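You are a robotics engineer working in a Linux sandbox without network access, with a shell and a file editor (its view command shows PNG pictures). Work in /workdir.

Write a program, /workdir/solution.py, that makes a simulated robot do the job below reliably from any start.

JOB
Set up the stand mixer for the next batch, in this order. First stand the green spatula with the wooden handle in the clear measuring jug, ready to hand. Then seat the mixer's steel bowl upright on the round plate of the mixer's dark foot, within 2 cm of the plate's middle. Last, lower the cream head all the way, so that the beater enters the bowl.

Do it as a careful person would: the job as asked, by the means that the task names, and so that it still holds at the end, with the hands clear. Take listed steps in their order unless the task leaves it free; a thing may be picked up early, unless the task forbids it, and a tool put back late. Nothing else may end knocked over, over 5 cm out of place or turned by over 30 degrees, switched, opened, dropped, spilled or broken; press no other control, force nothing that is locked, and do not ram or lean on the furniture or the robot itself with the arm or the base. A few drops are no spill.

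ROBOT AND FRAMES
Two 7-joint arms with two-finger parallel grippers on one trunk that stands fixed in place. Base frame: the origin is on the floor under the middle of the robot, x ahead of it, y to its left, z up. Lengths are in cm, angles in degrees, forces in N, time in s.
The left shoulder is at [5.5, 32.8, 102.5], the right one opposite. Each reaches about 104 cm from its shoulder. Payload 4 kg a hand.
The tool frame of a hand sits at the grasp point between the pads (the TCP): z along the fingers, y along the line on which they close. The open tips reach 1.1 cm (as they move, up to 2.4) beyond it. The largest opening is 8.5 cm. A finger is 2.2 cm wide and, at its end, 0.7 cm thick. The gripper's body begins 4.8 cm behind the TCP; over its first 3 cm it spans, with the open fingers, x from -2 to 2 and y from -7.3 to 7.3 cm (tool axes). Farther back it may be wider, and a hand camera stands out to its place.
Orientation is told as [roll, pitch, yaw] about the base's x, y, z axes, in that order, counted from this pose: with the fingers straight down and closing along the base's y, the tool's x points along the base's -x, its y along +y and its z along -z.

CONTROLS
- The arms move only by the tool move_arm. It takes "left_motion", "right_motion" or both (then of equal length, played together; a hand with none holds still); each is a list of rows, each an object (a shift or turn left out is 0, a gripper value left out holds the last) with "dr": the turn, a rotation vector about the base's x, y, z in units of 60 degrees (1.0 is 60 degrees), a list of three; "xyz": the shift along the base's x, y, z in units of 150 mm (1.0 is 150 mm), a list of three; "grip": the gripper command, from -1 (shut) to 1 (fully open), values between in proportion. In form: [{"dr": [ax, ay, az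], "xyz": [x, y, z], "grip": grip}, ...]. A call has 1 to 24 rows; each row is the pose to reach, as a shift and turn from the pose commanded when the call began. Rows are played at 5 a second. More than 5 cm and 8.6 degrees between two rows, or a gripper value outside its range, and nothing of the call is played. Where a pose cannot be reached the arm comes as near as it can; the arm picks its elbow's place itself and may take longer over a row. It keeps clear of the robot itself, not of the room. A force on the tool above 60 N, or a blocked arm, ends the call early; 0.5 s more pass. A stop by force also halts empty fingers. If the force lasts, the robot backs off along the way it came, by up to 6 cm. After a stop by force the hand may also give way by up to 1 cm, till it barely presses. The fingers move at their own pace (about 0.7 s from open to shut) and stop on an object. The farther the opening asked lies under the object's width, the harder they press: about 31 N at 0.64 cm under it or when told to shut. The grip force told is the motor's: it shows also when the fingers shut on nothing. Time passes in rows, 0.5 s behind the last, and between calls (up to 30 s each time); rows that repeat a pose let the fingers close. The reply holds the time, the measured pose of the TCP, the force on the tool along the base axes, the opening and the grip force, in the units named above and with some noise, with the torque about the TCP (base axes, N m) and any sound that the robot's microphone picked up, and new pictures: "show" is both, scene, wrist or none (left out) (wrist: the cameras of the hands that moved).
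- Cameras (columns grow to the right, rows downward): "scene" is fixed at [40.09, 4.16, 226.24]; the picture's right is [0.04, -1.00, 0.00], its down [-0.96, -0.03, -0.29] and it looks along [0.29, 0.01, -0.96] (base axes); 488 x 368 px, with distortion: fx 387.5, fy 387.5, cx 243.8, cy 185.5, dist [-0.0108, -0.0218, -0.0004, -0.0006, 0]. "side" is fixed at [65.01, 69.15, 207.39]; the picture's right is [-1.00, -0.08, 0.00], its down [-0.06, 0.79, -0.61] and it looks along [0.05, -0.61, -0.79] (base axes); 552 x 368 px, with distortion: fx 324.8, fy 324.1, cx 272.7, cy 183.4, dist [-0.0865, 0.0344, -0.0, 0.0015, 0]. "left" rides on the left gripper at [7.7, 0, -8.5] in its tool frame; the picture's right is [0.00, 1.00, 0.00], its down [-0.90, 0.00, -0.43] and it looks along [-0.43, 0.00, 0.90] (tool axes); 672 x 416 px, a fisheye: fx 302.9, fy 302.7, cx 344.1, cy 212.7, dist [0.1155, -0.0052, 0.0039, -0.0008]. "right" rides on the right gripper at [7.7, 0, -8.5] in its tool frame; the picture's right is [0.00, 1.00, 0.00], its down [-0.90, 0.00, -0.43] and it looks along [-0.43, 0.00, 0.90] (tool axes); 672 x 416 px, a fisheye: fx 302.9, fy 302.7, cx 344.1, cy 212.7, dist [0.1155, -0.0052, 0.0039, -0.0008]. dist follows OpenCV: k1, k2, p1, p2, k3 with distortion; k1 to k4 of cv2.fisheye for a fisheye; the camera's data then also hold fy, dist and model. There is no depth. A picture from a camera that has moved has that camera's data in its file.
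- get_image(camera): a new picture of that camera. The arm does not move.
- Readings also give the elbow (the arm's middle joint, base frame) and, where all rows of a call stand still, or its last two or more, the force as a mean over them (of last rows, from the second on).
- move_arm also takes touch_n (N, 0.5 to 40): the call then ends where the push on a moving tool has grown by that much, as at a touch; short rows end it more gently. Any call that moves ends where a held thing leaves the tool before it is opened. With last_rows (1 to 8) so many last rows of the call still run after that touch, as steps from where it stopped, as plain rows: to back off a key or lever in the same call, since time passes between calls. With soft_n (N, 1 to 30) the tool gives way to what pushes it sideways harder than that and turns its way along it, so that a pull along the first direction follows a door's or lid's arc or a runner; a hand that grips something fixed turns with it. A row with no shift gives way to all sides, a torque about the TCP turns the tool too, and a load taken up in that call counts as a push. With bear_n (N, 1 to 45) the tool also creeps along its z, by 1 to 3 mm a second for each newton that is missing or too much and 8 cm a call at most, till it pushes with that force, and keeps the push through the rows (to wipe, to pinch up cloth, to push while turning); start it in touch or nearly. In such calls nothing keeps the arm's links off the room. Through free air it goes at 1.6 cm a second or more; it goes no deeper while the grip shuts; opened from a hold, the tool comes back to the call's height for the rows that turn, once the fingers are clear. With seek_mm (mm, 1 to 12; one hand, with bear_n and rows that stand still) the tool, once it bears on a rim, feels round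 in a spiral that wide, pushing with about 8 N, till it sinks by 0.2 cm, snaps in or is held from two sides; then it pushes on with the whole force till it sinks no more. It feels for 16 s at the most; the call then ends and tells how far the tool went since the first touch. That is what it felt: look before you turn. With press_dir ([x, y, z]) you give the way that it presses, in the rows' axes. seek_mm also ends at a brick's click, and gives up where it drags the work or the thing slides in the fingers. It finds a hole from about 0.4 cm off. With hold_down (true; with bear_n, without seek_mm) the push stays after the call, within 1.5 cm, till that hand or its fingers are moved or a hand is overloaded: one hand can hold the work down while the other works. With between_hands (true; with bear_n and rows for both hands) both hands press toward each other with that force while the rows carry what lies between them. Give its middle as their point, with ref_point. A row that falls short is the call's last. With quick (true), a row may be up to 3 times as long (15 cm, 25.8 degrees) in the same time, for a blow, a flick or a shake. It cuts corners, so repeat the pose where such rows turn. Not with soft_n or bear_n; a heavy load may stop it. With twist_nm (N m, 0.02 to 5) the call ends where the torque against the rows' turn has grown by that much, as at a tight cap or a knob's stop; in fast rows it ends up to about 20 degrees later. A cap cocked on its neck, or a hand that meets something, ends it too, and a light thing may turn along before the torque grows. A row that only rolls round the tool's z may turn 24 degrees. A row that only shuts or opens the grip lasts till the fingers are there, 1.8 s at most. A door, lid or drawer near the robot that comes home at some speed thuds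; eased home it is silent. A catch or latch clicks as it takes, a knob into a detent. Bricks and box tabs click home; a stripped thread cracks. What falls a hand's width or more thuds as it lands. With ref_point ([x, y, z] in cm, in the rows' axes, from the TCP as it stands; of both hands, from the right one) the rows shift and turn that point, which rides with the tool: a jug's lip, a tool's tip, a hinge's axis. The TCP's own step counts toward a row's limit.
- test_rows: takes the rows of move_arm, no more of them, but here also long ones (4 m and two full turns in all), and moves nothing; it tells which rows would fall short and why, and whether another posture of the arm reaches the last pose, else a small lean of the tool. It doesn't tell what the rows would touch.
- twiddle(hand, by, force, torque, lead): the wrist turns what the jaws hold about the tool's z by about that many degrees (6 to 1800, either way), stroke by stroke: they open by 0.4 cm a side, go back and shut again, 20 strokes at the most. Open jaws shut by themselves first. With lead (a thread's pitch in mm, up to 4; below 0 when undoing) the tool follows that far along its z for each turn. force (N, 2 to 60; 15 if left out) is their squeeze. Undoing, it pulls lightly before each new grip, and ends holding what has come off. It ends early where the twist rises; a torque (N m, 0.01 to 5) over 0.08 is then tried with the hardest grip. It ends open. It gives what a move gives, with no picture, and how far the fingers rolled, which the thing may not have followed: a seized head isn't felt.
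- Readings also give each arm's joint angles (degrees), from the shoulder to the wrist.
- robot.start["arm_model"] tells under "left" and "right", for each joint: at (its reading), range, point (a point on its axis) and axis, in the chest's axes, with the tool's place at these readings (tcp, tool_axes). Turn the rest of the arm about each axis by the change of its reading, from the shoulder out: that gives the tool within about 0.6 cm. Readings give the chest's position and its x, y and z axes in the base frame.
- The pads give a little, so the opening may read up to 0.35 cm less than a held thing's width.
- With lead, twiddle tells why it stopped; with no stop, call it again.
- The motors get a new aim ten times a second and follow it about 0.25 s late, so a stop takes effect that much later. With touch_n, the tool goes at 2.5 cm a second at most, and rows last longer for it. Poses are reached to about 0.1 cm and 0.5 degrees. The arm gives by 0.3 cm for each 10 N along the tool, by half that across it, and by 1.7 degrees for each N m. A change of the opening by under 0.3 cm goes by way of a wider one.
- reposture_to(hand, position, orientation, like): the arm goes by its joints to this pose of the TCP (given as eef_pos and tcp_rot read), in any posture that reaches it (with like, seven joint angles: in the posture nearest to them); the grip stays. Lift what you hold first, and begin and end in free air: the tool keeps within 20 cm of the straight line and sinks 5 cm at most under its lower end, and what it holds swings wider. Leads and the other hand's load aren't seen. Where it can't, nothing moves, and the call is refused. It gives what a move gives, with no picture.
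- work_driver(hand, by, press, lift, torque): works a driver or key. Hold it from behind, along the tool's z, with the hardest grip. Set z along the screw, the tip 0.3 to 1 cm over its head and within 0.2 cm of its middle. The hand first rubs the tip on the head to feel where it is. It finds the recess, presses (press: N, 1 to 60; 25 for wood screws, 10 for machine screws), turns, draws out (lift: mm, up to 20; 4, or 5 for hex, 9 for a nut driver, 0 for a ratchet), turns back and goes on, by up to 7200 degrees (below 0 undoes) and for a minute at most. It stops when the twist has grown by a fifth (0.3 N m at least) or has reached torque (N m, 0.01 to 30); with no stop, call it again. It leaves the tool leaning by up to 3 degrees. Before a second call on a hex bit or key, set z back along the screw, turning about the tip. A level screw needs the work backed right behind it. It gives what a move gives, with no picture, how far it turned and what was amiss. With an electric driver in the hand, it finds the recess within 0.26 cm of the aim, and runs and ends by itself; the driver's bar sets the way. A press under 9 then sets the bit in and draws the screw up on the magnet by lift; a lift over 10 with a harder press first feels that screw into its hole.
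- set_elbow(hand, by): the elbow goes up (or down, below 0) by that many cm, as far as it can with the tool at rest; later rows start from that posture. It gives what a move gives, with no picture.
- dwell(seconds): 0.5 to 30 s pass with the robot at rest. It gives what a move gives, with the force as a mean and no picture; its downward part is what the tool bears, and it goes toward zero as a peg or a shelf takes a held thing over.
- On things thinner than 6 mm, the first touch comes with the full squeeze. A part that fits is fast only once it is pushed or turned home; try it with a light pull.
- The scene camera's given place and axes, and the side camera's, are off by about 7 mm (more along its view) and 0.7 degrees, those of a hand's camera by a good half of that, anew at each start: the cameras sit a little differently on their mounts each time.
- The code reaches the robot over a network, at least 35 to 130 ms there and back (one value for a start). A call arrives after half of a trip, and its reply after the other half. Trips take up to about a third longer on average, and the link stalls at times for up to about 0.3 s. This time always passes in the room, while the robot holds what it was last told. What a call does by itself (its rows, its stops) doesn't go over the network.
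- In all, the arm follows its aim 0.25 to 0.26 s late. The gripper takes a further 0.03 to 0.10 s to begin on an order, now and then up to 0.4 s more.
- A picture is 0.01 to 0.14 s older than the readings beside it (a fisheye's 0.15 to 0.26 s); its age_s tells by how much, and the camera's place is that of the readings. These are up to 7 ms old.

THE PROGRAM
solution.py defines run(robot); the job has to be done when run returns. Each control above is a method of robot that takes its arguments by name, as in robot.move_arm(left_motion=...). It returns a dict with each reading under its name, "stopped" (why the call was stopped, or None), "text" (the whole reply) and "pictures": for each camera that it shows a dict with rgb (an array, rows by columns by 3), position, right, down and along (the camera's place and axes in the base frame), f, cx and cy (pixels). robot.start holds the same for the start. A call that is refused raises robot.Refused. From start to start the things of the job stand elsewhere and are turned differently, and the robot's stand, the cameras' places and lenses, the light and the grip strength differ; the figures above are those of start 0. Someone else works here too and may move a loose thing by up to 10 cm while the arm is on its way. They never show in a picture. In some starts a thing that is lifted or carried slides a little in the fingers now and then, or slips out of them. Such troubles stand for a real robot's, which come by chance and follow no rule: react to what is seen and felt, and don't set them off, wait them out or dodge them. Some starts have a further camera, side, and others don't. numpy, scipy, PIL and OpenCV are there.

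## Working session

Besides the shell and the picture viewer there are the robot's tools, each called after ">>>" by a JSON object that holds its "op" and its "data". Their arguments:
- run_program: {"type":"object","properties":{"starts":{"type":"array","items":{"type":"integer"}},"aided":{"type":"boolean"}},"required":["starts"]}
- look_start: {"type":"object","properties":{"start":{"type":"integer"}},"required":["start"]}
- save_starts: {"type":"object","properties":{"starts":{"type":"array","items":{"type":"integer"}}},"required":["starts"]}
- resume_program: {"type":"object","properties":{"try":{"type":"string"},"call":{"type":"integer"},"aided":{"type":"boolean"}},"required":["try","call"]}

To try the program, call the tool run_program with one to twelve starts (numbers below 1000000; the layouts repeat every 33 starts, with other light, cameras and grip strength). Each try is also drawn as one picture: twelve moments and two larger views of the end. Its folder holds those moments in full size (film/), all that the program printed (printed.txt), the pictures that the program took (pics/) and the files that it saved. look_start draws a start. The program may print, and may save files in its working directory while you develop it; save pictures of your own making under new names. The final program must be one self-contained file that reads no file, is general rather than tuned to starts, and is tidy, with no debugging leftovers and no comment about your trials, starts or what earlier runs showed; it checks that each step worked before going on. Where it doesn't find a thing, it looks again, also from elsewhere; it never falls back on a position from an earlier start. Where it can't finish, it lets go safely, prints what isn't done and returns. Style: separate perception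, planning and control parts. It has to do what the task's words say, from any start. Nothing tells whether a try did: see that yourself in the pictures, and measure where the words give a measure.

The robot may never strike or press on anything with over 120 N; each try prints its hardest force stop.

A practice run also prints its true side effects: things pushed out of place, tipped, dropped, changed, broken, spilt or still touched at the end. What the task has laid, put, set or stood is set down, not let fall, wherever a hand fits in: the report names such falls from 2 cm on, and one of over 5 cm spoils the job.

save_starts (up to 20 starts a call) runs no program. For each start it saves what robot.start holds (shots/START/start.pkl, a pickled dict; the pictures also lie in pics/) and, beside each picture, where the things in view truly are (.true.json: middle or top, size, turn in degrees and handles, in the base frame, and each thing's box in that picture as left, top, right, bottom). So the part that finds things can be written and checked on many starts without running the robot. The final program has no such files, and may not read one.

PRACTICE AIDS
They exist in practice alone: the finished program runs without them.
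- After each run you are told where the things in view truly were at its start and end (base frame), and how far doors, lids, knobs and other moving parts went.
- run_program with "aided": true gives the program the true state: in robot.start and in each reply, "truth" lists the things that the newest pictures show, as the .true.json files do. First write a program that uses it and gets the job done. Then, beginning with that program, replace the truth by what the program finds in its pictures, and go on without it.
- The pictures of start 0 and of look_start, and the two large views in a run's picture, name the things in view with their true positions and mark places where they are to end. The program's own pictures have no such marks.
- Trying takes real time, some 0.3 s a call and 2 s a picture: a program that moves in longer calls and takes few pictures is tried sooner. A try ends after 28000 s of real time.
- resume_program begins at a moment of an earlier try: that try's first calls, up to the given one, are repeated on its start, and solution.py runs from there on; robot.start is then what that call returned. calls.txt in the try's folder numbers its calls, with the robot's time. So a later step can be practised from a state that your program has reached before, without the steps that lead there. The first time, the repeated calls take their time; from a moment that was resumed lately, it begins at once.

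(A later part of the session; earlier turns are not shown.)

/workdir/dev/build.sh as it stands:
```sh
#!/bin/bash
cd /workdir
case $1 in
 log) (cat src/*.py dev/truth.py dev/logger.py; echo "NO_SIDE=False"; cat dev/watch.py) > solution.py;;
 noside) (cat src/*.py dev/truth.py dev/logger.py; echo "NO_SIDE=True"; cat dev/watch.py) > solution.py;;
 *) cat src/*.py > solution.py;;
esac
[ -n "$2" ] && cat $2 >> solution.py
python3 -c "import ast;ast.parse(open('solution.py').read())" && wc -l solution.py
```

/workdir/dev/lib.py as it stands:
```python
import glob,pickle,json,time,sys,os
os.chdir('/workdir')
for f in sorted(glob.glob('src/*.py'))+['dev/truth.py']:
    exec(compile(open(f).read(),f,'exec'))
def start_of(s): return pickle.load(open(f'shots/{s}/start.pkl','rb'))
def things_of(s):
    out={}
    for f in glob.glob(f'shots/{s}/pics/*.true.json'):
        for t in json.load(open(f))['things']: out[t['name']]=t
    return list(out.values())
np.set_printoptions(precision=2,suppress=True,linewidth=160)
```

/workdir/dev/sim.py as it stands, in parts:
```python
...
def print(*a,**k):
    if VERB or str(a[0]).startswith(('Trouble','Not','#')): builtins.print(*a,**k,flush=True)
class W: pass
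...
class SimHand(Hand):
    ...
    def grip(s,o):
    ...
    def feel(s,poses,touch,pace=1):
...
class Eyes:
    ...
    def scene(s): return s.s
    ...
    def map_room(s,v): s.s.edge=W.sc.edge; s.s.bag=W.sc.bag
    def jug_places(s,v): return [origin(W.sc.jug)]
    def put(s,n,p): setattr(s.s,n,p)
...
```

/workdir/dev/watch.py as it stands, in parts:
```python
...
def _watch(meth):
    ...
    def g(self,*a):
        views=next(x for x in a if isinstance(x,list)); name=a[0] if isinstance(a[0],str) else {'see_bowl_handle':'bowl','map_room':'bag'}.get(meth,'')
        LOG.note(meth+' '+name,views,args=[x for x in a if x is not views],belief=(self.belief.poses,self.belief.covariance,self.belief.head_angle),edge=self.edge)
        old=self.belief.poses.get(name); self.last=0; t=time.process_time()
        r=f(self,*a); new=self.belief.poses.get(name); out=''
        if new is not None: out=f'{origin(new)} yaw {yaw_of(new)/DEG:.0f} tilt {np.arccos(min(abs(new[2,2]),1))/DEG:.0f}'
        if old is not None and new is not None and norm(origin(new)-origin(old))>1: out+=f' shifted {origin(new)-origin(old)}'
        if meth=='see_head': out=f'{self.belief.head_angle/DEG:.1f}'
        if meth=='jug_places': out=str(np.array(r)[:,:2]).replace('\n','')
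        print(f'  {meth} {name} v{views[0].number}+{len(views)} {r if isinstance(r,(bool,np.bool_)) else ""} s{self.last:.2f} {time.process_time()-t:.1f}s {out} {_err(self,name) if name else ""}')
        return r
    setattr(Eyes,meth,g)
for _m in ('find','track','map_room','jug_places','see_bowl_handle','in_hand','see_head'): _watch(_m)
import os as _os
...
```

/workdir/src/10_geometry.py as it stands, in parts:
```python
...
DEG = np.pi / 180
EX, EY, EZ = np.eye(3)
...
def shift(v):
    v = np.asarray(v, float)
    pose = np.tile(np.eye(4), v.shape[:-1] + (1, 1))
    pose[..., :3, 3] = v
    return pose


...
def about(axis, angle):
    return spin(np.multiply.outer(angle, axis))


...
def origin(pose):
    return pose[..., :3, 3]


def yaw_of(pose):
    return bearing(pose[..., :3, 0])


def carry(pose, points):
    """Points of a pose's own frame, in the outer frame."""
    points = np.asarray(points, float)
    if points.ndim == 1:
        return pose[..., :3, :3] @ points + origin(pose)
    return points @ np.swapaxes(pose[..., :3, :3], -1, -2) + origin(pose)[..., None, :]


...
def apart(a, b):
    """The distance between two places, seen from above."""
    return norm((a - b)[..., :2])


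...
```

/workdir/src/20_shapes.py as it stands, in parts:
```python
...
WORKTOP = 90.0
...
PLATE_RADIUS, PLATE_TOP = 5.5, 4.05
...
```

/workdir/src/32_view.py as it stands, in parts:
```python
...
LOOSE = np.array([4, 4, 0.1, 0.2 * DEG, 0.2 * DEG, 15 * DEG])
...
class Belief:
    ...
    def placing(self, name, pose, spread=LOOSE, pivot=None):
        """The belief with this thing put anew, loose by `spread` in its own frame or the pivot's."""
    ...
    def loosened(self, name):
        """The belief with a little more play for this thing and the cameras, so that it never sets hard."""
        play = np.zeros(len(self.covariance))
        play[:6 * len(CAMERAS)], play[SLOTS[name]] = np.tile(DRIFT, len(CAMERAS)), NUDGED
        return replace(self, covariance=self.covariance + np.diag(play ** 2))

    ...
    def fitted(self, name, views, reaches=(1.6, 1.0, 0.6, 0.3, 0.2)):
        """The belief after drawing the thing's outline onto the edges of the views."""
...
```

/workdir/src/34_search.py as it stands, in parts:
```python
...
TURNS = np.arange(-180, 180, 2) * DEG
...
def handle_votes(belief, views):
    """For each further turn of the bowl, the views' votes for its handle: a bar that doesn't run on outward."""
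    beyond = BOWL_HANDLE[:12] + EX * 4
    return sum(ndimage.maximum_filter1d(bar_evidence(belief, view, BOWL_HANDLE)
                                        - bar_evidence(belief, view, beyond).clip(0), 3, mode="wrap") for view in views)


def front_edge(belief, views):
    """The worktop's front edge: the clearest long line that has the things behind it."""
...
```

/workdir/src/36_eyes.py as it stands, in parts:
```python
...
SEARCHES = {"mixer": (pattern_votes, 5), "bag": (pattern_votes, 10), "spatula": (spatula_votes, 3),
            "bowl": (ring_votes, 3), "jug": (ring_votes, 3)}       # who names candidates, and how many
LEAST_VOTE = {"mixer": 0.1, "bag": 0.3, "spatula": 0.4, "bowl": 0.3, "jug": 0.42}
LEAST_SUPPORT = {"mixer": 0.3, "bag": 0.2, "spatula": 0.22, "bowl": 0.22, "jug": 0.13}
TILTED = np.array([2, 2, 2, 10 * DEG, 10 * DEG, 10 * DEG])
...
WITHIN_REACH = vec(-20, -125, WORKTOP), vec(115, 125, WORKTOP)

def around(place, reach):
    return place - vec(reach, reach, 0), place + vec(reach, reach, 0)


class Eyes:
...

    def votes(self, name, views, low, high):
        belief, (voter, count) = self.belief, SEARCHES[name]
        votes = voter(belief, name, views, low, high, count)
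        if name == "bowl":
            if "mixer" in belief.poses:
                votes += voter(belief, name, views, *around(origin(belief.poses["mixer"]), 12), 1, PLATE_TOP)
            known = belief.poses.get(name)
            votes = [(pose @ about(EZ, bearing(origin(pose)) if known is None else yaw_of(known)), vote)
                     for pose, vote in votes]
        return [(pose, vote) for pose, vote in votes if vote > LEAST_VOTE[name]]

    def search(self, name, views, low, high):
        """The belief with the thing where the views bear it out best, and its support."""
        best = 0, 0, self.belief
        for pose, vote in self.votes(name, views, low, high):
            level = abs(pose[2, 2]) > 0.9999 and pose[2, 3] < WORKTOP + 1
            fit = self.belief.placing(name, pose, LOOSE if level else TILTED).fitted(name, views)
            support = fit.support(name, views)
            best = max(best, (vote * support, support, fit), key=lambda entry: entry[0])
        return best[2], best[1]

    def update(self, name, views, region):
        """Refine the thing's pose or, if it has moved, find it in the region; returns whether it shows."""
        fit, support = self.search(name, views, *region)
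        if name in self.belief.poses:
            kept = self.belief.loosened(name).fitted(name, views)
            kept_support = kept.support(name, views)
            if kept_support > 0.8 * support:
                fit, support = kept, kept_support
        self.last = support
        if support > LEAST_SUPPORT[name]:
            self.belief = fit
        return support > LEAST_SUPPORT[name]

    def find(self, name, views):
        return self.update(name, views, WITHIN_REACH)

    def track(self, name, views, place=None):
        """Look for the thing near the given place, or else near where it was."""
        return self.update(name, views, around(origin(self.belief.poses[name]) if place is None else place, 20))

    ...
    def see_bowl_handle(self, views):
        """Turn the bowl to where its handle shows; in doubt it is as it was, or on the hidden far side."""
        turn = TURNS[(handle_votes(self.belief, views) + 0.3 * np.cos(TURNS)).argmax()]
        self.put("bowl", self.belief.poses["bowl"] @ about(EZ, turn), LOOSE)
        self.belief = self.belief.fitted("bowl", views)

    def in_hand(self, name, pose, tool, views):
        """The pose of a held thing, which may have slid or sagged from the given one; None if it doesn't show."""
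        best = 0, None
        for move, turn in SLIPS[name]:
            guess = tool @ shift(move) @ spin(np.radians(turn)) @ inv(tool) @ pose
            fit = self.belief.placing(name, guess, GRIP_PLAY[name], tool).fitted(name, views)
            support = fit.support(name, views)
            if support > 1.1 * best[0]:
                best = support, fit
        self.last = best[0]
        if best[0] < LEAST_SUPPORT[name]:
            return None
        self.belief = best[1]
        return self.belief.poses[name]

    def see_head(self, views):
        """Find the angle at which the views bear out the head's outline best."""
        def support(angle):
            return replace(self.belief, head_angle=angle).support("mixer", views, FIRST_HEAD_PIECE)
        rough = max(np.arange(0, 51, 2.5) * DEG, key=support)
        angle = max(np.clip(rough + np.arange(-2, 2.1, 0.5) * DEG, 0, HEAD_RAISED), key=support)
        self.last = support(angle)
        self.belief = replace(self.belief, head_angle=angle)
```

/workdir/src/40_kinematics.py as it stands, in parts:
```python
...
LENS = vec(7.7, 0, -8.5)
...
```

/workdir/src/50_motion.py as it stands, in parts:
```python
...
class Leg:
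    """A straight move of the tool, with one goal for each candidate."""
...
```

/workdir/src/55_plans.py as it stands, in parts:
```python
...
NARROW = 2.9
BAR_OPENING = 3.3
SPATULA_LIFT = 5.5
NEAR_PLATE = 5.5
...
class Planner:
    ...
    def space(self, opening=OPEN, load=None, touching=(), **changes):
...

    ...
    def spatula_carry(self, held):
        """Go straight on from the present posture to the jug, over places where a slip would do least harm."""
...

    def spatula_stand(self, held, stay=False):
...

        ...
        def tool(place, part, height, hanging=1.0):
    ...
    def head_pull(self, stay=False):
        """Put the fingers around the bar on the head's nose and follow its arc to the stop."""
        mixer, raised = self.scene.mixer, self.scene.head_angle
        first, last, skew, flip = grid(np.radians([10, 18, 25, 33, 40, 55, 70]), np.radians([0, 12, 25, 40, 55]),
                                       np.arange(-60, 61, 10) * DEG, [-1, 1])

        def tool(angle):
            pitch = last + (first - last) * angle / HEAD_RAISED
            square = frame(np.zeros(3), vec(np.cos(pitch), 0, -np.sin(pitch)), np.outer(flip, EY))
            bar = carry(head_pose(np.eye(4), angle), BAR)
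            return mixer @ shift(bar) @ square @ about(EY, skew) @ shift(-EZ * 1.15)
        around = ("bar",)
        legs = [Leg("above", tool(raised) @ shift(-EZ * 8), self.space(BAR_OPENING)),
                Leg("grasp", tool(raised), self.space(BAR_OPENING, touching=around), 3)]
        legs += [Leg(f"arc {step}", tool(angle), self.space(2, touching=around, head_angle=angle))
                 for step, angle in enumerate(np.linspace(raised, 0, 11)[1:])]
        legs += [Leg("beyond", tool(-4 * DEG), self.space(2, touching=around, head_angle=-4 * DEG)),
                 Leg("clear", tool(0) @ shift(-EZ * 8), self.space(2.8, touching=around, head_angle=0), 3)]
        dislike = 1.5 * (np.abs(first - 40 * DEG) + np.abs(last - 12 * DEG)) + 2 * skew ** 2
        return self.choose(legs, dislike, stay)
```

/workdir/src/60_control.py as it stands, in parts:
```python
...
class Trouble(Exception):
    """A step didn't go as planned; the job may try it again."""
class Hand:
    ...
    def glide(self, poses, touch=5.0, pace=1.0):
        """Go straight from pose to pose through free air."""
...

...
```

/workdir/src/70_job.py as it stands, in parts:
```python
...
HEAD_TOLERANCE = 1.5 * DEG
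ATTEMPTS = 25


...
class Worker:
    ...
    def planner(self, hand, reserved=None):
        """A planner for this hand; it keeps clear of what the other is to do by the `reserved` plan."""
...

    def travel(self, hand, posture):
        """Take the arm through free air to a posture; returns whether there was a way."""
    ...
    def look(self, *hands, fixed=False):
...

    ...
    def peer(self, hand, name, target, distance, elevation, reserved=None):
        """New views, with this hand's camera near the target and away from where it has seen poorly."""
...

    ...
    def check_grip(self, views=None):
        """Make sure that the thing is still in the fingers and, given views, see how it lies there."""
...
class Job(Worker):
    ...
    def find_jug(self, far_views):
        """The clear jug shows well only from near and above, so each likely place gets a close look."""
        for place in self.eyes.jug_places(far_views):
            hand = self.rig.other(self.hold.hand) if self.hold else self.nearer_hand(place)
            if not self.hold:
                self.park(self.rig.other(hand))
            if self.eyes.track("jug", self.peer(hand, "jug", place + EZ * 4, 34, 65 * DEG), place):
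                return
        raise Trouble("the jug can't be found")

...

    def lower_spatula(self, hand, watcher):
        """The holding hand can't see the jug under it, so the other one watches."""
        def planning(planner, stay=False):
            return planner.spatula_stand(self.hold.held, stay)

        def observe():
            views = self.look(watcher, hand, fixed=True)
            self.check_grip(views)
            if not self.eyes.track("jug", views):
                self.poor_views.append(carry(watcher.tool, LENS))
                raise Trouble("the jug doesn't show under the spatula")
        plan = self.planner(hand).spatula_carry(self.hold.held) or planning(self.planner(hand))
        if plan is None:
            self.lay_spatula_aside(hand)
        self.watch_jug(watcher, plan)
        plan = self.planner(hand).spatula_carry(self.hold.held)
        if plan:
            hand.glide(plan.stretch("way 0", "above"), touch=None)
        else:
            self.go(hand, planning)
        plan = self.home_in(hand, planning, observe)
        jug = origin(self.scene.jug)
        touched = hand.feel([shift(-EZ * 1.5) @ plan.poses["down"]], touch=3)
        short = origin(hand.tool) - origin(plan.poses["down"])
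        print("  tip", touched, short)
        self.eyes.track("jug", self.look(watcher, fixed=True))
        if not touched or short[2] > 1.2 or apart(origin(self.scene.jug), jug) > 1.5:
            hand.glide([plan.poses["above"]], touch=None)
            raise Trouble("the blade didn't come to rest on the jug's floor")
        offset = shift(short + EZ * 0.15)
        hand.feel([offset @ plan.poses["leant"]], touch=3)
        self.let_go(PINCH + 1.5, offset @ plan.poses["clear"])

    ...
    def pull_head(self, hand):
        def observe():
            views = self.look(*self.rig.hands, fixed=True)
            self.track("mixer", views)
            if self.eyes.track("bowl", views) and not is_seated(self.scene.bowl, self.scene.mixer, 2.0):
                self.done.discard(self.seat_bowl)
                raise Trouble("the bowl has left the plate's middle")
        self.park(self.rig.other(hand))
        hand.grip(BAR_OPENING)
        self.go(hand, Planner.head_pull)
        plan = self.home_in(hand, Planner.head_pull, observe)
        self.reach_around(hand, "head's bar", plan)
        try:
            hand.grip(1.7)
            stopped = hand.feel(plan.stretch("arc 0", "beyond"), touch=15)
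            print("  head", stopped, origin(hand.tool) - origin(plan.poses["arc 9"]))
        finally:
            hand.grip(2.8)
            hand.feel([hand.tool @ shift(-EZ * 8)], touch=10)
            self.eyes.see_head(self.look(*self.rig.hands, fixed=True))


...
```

```bash
cd /workdir; cat > /tmp/ed.py <<'EOF'
def sub(path,a,b,n=1):
    s=open(path).read(); assert s.count(a)>=1,(path,a); open(path,'w').write(s.replace(a,b) if n==0 else s.replace(a,b,n))
def cut(path,a,b,new):
    s=open(path).read(); i=s.index(a); j=s.index(b,i) if b else len(s); open(path,'w').write(s[:i]+new+s[j:])
EOF
python3 - <<'EOF'
exec(open('/tmp/ed.py').read())
E='src/36_eyes.py'
cut(E,'    def votes(self','    def jug_places','''    def votes(self, name, views, low, high):
        belief, (voter, count) = self.belief, SEARCHES[name]
        votes = voter(belief, name, views, low, high, count)
        if name == "bowl" and "mixer" in belief.poses:
            votes += voter(belief, name, views, *around(origin(belief.poses["mixer"]), 12), 1, PLATE_TOP)
        if name == "bowl" and name in belief.poses:
            votes = [(pose @ about(EZ, yaw_of(belief.poses[name])), vote) for pose, vote in votes]
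        return votes

    def search(self, name, views, region, least_vote):
        """The belief with the thing where the views bear it out best in the region, and its support."""
        best = 0, 0, self.belief
        for pose, vote in self.votes(name, views, *region):
            if vote > least_vote:
                level = abs(pose[2, 2]) > 0.9999 and pose[2, 3] < WORKTOP + 1
                fit = self.belief.placing(name, pose, LOOSE if level else TILTED).fitted(name, views)
                support = fit.support(name, views)
                best = max(best, (vote * support, support, fit), key=lambda entry: entry[0])
        return best[2], best[1]

    def follow(self, name, views, region):
        """Like `search`, but a known thing is only refined, unless it shows clearly better elsewhere."""
        fit, support = self.search(name, views, region, LEAST_VOTE[name])
        if name in self.belief.poses:
            kept = self.belief.loosened(name).fitted(name, views)
            kept_support = kept.support(name, views)
            if kept_support > 0.8 * support:
                return kept, kept_support
        return fit, support

    def accept(self, name, fit, support):
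        """Take on the fit if the views bear it out well enough; returns whether they do."""
        if support > LEAST_SUPPORT[name]:
            self.belief = fit
        return support > LEAST_SUPPORT[name]

    def find(self, name, views):
        return self.accept(name, *self.follow(name, views, WITHIN_REACH))

    def track(self, name, views):
        return self.accept(name, *self.follow(name, views, around(origin(self.belief.poses[name]))))

    def stays(self, name, views):
        """Whether views that are too poor to refine the thing's pose show it where it was."""
        place = origin(self.belief.poses[name])
        fit, support = self.follow(name, views, around(place))
        return support > 0.6 * LEAST_SUPPORT[name] and apart(origin(fit.poses[name]), place) < 2

    def spot_jug(self, views, place):
        """Find the jug in close views of this place, which leave little doubt."""
        return self.accept("jug", *self.search("jug", views, around(place), 1.5 * LEAST_VOTE["jug"]))

    def map_room(self, views):
        """Find the worktop's front edge and the tall paper bag, which the arms have to mind.

        Till it is seen, the bowl's handle is taken to be on the side that is hidden from the robot."""
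        self.edge = front_edge(self.belief, views)
        self.find("bag", views)
        bowl = self.belief.poses["bowl"]
        self.put("bowl", bowl @ about(EZ, yaw_of(self.edge) - yaw_of(bowl)), LOOSE)

''')
sub(E,'def around(place, reach):','def around(place, reach=20):')
sub(E,'''in doubt it is as it was, or on the hidden far side."""
        turn = TURNS[(handle_votes(self.belief, views) + 0.3 * np.cos(TURNS)).argmax()]''','''in doubt it stays as it was."""
        turn = TURNS[(handle_votes(self.belief, views) - 0.5 * np.abs(np.sin(TURNS / 2))).argmax()]''')
sub(E,'''        self.last = best[0]
        if best[0] < LEAST_SUPPORT[name]:
            return None
        self.belief = best[1]
        return self.belief.poses[name]''','''        return self.belief.poses[name] if self.accept(name, best[1], best[0]) else None''')
sub(E,'''        self.last = support(angle)
''','')
sub(E,'"jug": 0.13}','"jug": 0.14}')

P='src/55_plans.py'
sub(P,'BAR_OPENING = 3.3\n','BAR_OPENING, BAR_HOLD = 2.8, 1.35       # the fingers go over the bar, and then hold it with some play\n')
sub(P,'def tool(angle):\n            pitch','def tool(angle, back=0.7):\n            pitch')
sub(P,'shift(-EZ * 1.15)','shift(-EZ * back)')
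cut(P,'        legs = [Leg("above", tool(raised)','        dislike = 1.5','''        legs = [Leg("above", tool(raised, 9), self.space(BAR_OPENING)),
                Leg("grasp", tool(raised, 1.15), self.space(BAR_OPENING, touching=around), 3)]
        arc = {f"arc {step}": angle for step, angle in enumerate(np.linspace(raised, 0, 11))} | {"beyond": -4 * DEG}
        legs += [Leg(name, tool(angle), self.space(BAR_HOLD, touching=around, head_angle=angle))
                 for name, angle in arc.items()]
        legs += [Leg("clear", tool(0, 9), self.space(BAR_OPENING, touching=around, head_angle=0), 3)]
''')

J='src/70_job.py'
sub(J,'''if self.eyes.track("jug", self.peer(hand, "jug", place + EZ * 4, 34, 65 * DEG), place):''','''if self.eyes.spot_jug(self.peer(hand, "jug", place + EZ * 4, 34, 65 * DEG), place):''')
sub(J,'''            if not self.eyes.track("jug", views):
                self.poor_views.append(carry(watcher.tool, LENS))
                raise Trouble''','''            if len(self.poor_views) < PATIENCE and not self.eyes.stays("jug", views):
                self.poor_views.append(carry(watcher.tool, LENS))
                self.travel(hand, self.hold.rest)
                raise Trouble''')
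sub(J,'ATTEMPTS = 25\n','PATIENCE = 4        # after so many poor views of the jug under the spatula, the hand goes by touch\nATTEMPTS = 25\n')
cut(J,'        jug = origin(self.scene.jug)\n        touched','        offset = shift(short','''        hand.feel([shift(-EZ * 1.5) @ plan.poses["down"]], touch=3)
        short = origin(hand.tool) - origin(plan.poses["down"])
        print("  tip", short)
        if short[2] > 1.2:
            hand.glide([plan.poses["above"]], touch=None)
            self.travel(hand, self.hold.rest)
            raise Trouble("the blade met something over the jug's floor")
''')
sub(J,'hand.grip(1.7)','hand.grip(BAR_HOLD)')
sub(J,'hand.grip(2.8)','hand.grip(BAR_OPENING)')
sub(J,'"arc 9"','"arc 10"')
EOF
cat dev/sim.py dev/truth.py dev/simall.sh
```

```text
"""Kinematic stand-in: planning only. usage: sim.py mode first last [variants]"""
exec(open('/workdir/dev/lib.py').read())
import copy, builtins
VERB=int(os.environ.get('V',0))
def print(*a,**k):
    if VERB or str(a[0]).startswith(('Trouble','Not','#')): builtins.print(*a,**k,flush=True)
class W: pass
def clear_of(sc,name,pose):
    sh=np.array([[5.5,32.8,102],[5.5,-32.8,102]])
    s2=replace(sc,**{name:None},edge=None)
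    balls=placed(pose,{'spatula':SPATULA_BALLS,'bowl':BOWL_BALLS,'jug':np.array([(0,0,z,5.8) for z in (5,10)]+[(9,0,8,1.5)])}[name])
    g=min((d(balls[:,:3])-balls[:,3]).min() for n,d in obstacles(s2,sh) if n not in('worktop','unseen','jug handle'))
    x=carry(inv(sc.edge),origin(pose))[0]
    return g>0 and {'spatula':1,'bowl':6,'jug':6}[name]<x<52
class SimHand(Hand):
    def __init__(s,robot,name,readings): Hand0.__init__(s,robot,name,readings); s.q=np.radians(robot.start[name+'_joint angles']); s.op=8.5
    tool=property(lambda s:s.arm.forward(s.q[None])[0][0]); posture=property(lambda s:s.q); opening=property(lambda s:s.op)
    def grip(s,o):
        s.op=o
        if o==0:
            for n,w in(('spatula',1.8),('bowl',.7)):
                l=carry(inv(getattr(W.sc,n)),origin(s.tool))
                if (n=='spatula' and abs(l[1])<2 and abs(l[2])<4 and abs(l[0])<13) or (n=='bowl' and abs(norm(l[:2])-9.8)<1.5 and l[2]<15):
                    W.hold=(s,n,inv(s.tool)@getattr(W.sc,n)); s.op=w
                    if n=='bowl':
                        ax=unit(np.cross(EZ,origin(W.sc.bowl)-origin(s.tool))); g=origin(s.tool); W.sag=inv(s.tool)@shift(g)@about(ax,W.rng.uniform(2,12)*DEG)@shift(-g)@s.tool
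        elif W.hold and W.hold[0] is s:
            n=W.hold[1]; W.hold=None; p=getattr(W.sc,n)
            if n=='bowl': W.sc.bowl=standing(*origin(p)[:2],yaw_of(p),PLATE_TOP if off_centre(p,W.sc.mixer)<6 else 0)
            elif abs(p[2,0])<.5: W.sc.spatula=standing(*origin(p)[:2],yaw_of(p),.65)
    def moved(s):
        W.steps+=1
        if W.hold and W.hold[0] is s:
            _,n,h=W.hold
            if n=='bowl' and W.sag is not None: W.hold=(s,n,W.sag@h); W.sag=None; h=W.hold[2]
            setattr(W.sc,n,s.tool@h)
            if n==W.slip and W.rng.random()<(.06 if n=='spatula' else .03):
                p=s.tool@h
                for k in range(200):
                    new=standing(*(origin(p)[:2]+W.rng.normal(size=2)*(3+k/10)),yaw_of(p)+W.rng.normal()*.5,.65 if n=='spatula' else 0)
                    if clear_of(W.sc,n,new): break
                print('  SLIP',n,origin(p),origin(new),yaw_of(new)/DEG); setattr(W.sc,n,new); W.hold=None; s.op=0; W.slip=None; raise Trouble('slipped')
        n=W.mover
        if n and norm(origin(s.tool)-origin(getattr(W.sc,n))-EZ*(0 if n=='spatula' else 15))<(25 if n=='jug' else 17):
            for k in range(50):
                new=shift(heading(W.rng.uniform(0,7))*W.rng.uniform(6,10))@getattr(W.sc,n)@about(EZ,W.rng.normal()*.2)
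                if clear_of(W.sc,n,new): print('  MOVE',n,origin(new)); setattr(W.sc,n,new); break
            W.mover=None
    def feel(s,poses,touch,pace=1):
        for a,b in zip([s.tool]+poses,poses):
            m,r=difference(a,b); n=int(max(norm(m)/(.5 if m[2]<-.9*norm(m) else 2),norm(r)/.1))+1
            for k in range(1,n+1):
                s.q,ok=s.arm.solve(s.q[None],between(a,b,k/n)[None],4); s.q=s.q[0]; s.moved()
                if W.hold and W.hold[0] is s and m[2]<-.9*norm(m):
                    p=getattr(W.sc,W.hold[1])
                    low=min(carry(p,SPATULA_TIP)[2]-.4,origin(p)[2]-.6) if W.hold[1]=='spatula' else origin(p)[2]-(PLATE_TOP if off_centre(p,W.sc.mixer)<6 else 0)
                    if low<WORKTOP: return True
                if s.op==1.7:
                    l=carry(inv(W.sc.mixer),carry(s.tool,EZ*.9))-HINGE; W.sc.head_angle=max(0,np.arctan2(l[2],-l[0])-np.arctan2(BAR[2],-BAR[0]))
                    if W.sc.head_angle==0: return True
        return False
    def hop(s,q,splits=2):
        q0=s.q; W.hops+=1
        for t in (.33,.66,1): s.q=q0+(q-q0)*t; s.moved()
Hand0=Hand; Hand=SimHand
Rig.look=lambda s,*a,**k:[1]; Rig.first_views=lambda s:[1]
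class Eyes:
    def __init__(s): s.s=Scene()
    def scene(s): return s.s
    def focus(s,v): return origin(W.sc.mixer)+EZ*10
    def track(s,n,v,place=None):
        setattr(s.s,n,shift(W.rng.normal(size=3)*[.05,.05,0])@getattr(W.sc,n)); return True
    find=track
    def map_room(s,v): s.s.edge=W.sc.edge; s.s.bag=W.sc.bag
    def jug_places(s,v): return [origin(W.sc.jug)]
    def put(s,n,p): setattr(s.s,n,p)
    def see_bowl_handle(s,v): pass
    def in_hand(s,n,p,t,v): return getattr(W.sc,n)
    def see_head(s,v): s.s.head_angle=W.sc.head_angle
class R: pass
def room(s):
    import re
    f=glob.glob(f'runs/*_start{s}/detail.txt')+glob.glob(f'runs/*_start{s}/printed.txt')
    for g in f:
        m=re.search(r'edge \[([^\]]*)\] (\S+) bag \(array\(\[([^\]]*)\]',open(g).read())
        if m: e=[float(x) for x in m[1].split()]; b=[float(x) for x in m[3].split(',')]; y=float(m[2])*DEG; return standing(*e[:2],y),standing(*b[:2],y)
    return standing(50,0),standing(92,-56)
_go=Worker.go
def go(self,hand,planning,reserved=None):
    try: return _go(self,hand,planning,reserved)
    except Trouble:
        import traceback; p=planning(self.planner(hand,reserved))
        print('#   go failed',hand.name,[f.name for f in traceback.extract_stack()[-4:-1]],'plan',p and round(p.cost,1),end=' '); raise
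Worker.go=go
ATTEMPTS=6
if __name__=='__main__':
  mode=sys.argv[1]
  for seed in map(int,sys.argv[2:]):
    s=seed%100; robot=R(); robot.start=start_of(s); W.sc=truth_scene(things_of(s)); W.sc.edge,W.sc.bag=room(s)
    W.rng=np.random.default_rng(seed); W.hold=None; W.steps=W.hops=0; W.sag=None
    W.slip=W.rng.choice(['spatula','spatula','bowl']) if 's' in mode else None; W.mover=W.rng.choice(['spatula','jug','bowl']) if 'm' in mode else None
    t=time.time(); print('# seed',seed,W.slip,W.mover,end=' '); run(robot); print('#  hops',W.hops,'%.0fs'%(time.time()-t))
def truth_scene(things, start=None):
    t={x['name']:x for x in things}; s=Scene()
    h=t.get('stand mixer head')
    if h:
        ax=np.array(h['axis']); m=t.get('stand mixer')
        yaw=np.arctan2(ax[1],ax[0])-np.pi/2
        d=np.array(h['pivot'])-h['handles'][0]
        if abs(h['now']-50)<2 and m: yaw=(yaw+wrapped(np.radians(m['yaw']+90)-yaw)*.5)
        p=np.array(h['pivot'])-heading(yaw)*HINGE[0]; s.mixer=standing(p[0],p[1],yaw); s.head_angle=h['now']*DEG
    b=t.get('mixer bowl')
    if b: s.bowl=standing(*b['centre'][:2],b['yaw']*DEG,b['centre'][2]-97.5)@shift(-EX*1.85)
    j=t.get('jug')
    if j: s.jug=standing(*j['top'][:2]); s.jug=s.jug@about(EZ,j['yaw']*DEG)
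    p=t.get('silicone spatula')
    if p:
        s.spatula=standing(*p['centre'][:2],p['yaw']*DEG,.65)
        if p['centre'][2]>90.9:
            x=unit(np.array(p['centre'])-p['handles'][0]); y=unit(np.cross(EZ,x)); s.spatula=frame(np.array(p['centre']),np.cross(x,y),x)
    return s
#!/bin/bash
# simall.sh mode offset
cd /workdir; export OMP_NUM_THREADS=1
python3 dev/sim.py $1 $(seq $2 2 $(($2+22))) > /tmp/a.txt 2>&1 &
python3 dev/sim.py $1 $(seq $(($2+1)) 2 $(($2+22))) > /tmp/b.txt 2>&1; wait
cat /tmp/a.txt /tmp/b.txt | uniq -c | cut -c6-200
```

```bash
cd /workdir; python3 - <<'EOF'
exec(open('/tmp/ed.py').read())
J='src/70_job.py'
cut(J,'    def lower_spatula(self','        plan = self.planner(hand).spatula_carry(self.hold.held) or','''    def jug_stays(self, watcher, views):
        """Whether the jug is still in its place. When view after view is too poor, touch has to tell."""
        if len(self.poor_views) >= PATIENCE or self.eyes.stays("jug", views):
            return True
        self.poor_views.append(carry(watcher.tool, LENS))
        return False

    def lower_spatula(self, hand, watcher):
        """The holding hand can't see the jug under it, so the other one watches."""
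        def planning(planner, stay=False):
            return planner.spatula_stand(self.hold.held, stay)

        def observe():
            views = self.look(watcher, hand, fixed=True)
            self.check_grip(views)
            if not self.jug_stays(watcher, views):
                self.travel(hand, self.hold.rest)
                raise Trouble("the jug doesn't show under the spatula")
''')
sub(J,'''        if short[2] > 1.2:
            hand.glide([plan.poses["above"]], touch=None)
            self.travel(hand, self.hold.rest)
            raise Trouble("the blade met something over the jug's floor")''','''        if short[2] > 1.2 or not self.jug_stays(watcher, self.look(watcher, fixed=True)):
            hand.glide([plan.poses["above"]], touch=None)
            self.travel(hand, self.hold.rest)
            raise Trouble("the blade isn't seen and felt to be on the jug's floor")''')
sub(J,'PATIENCE = 4        # after so many poor views of the jug under the spatula, the hand goes by touch\n','PATIENCE = 4\n')
S='dev/sim.py'
sub(S,'s.op==1.7','s.op==BAR_HOLD')
sub(S,'carry(s.tool,EZ*.9)','carry(s.tool,EZ*.7)')
sub(S,'''    find=track
''','''    find=track
    def spot_jug(s,v,p): return s.track('jug',v)
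    def stays(s,n,v): return apart(origin(getattr(s.s,n)),origin(getattr(W.sc,n)))<2
''')
Wt='dev/watch.py'
sub(Wt,"{'see_bowl_handle':'bowl','map_room':'bag'}","{'see_bowl_handle':'bowl','map_room':'bag','spot_jug':'jug'}")
sub(Wt,"'in_hand','see_head'): _watch(_m)","""'in_hand','see_head','stays','spot_jug'): _watch(_m)
_follow,_accept=Eyes.follow,Eyes.accept
def _f(self,*a): r=_follow(self,*a); self.last=r[1]; return r
def _a(self,n,f,s): self.last=s; return _accept(self,n,f,s)
Eyes.follow,Eyes.accept=_f,_a""")
EOF
time dev/simall.sh x 0
```

```text
 1 # seed 0 None None #  hops 58 12s
 1 # seed 2 None None #  hops 68 12s
 1 # seed 4 None None #  hops 49 14s
 1 # seed 6 None None #  hops 52 10s
 1 # seed 8 None None #  hops 69 13s
 1 # seed 10 None None #  hops 44 11s
 1 # seed 12 None None #  hops 63 9s
 1 # seed 14 None None Trouble: the spatula can't be stood in the jug with this grip.
 1 #  hops 58 11s
 1 # seed 16 None None #  hops 52 10s
 1 # seed 18 None None #  hops 73 12s
 1 # seed 20 None None #  hops 60 8s
 1 # seed 22 None None #   go failed left ['lower_spatula', 'watch_jug', 'peer'] plan 11.2 Trouble: the left arm can't get to where it is needed.
 1 #   go failed left ['lower_spatula', 'watch_jug', 'peer'] plan 13.0 Trouble: the left arm can't get to where it is needed.
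 1 #  hops 53 24s
 1 # seed 1 None None #  hops 49 15s
 1 # seed 3 None None #  hops 50 10s
 1 # seed 5 None None #  hops 53 10s
 1 # seed 7 None None #  hops 54 12s
 1 # seed 9 None None #  hops 59 12s
 1 # seed 11 None None #  hops 72 13s
 1 # seed 13 None None #  hops 59 9s
 1 # seed 15 None None #  hops 56 10s
 1 # seed 17 None None #  hops 51 9s
 1 # seed 19 None None #  hops 54 9s
 1 # seed 21 None None #  hops 56 9s
real	2m25.954s
user	4m21.136s
sys	0m1.556s
```

```bash
cd /workdir; time dev/simall.sh sm 100; dev/build.sh noside
```

```text
 1 # seed 100 bowl bowl #  hops 58 11s
 1 # seed 102 spatula spatula Trouble: slipped.
 1 #  hops 92 16s
 1 # seed 104 bowl bowl #  hops 49 11s
 1 # seed 106 spatula bowl Trouble: slipped.
 1 #  hops 68 10s
 1 # seed 108 spatula bowl Trouble: slipped.
 5 Trouble: neither hand can get at the spatula.
 1 Not done: stand the spatula in the jug; seat the bowl on the plate; lower the head
 1 #  hops 39 4s
 1 # seed 110 spatula bowl Trouble: slipped.
 1 #  hops 57 15s
 1 # seed 112 spatula spatula Trouble: slipped.
 1 #  hops 65 10s
 1 # seed 114 spatula bowl Trouble: slipped.
 1 #  hops 58 16s
 1 # seed 116 spatula spatula Trouble: slipped.
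 1 Trouble: the spatula can't be stood in the jug with this grip.
 1 #  hops 74 24s
 1 # seed 118 spatula bowl Trouble: slipped.
 1 #  hops 89 18s
 1 # seed 120 spatula bowl Trouble: slipped.
 1 #  hops 70 17s
 1 # seed 122 bowl bowl #   go failed left ['lower_spatula', 'watch_jug', 'peer'] plan 11.0 Trouble: the left arm can't get to where it is needed.
 1 #   go failed left ['lower_spatula', 'watch_jug', 'peer'] plan 12.8 Trouble: the left arm can't get to where it is needed.
 1 Trouble: slipped.
 1 #  hops 60 32s
 1 # seed 101 spatula bowl Trouble: slipped.
 1 #  hops 60 15s
 1 # seed 103 spatula spatula Trouble: slipped.
 1 #   go failed left ['lower_spatula', 'watch_jug', 'peer'] plan 16.8 Trouble: the left arm can't get to where it is needed.
 1 #  hops 74 23s
 1 # seed 105 spatula jug Trouble: slipped.
 1 #  hops 74 13s
 1 # seed 107 spatula jug Trouble: slipped.
 1 #  hops 61 11s
 1 # seed 109 spatula jug Trouble: slipped.
 1 #  hops 73 14s
 1 # seed 111 spatula spatula Trouble: slipped.
 1 #  hops 83 23s
 1 # seed 113 spatula spatula Trouble: slipped.
 1 #  hops 66 26s
 1 # seed 115 spatula bowl Trouble: slipped.
 1 #  hops 70 21s
 1 # seed 117 spatula bowl Trouble: slipped.
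 1 #  hops 66 18s
 1 # seed 119 spatula bowl Trouble: slipped.
 1 #  hops 61 14s
 1 # seed 121 spatula jug Trouble: slipped.
 1 #  hops 79 23s
2256 solution.py
real	3m23.740s
user	6m25.735s
sys	0m1.641s
```

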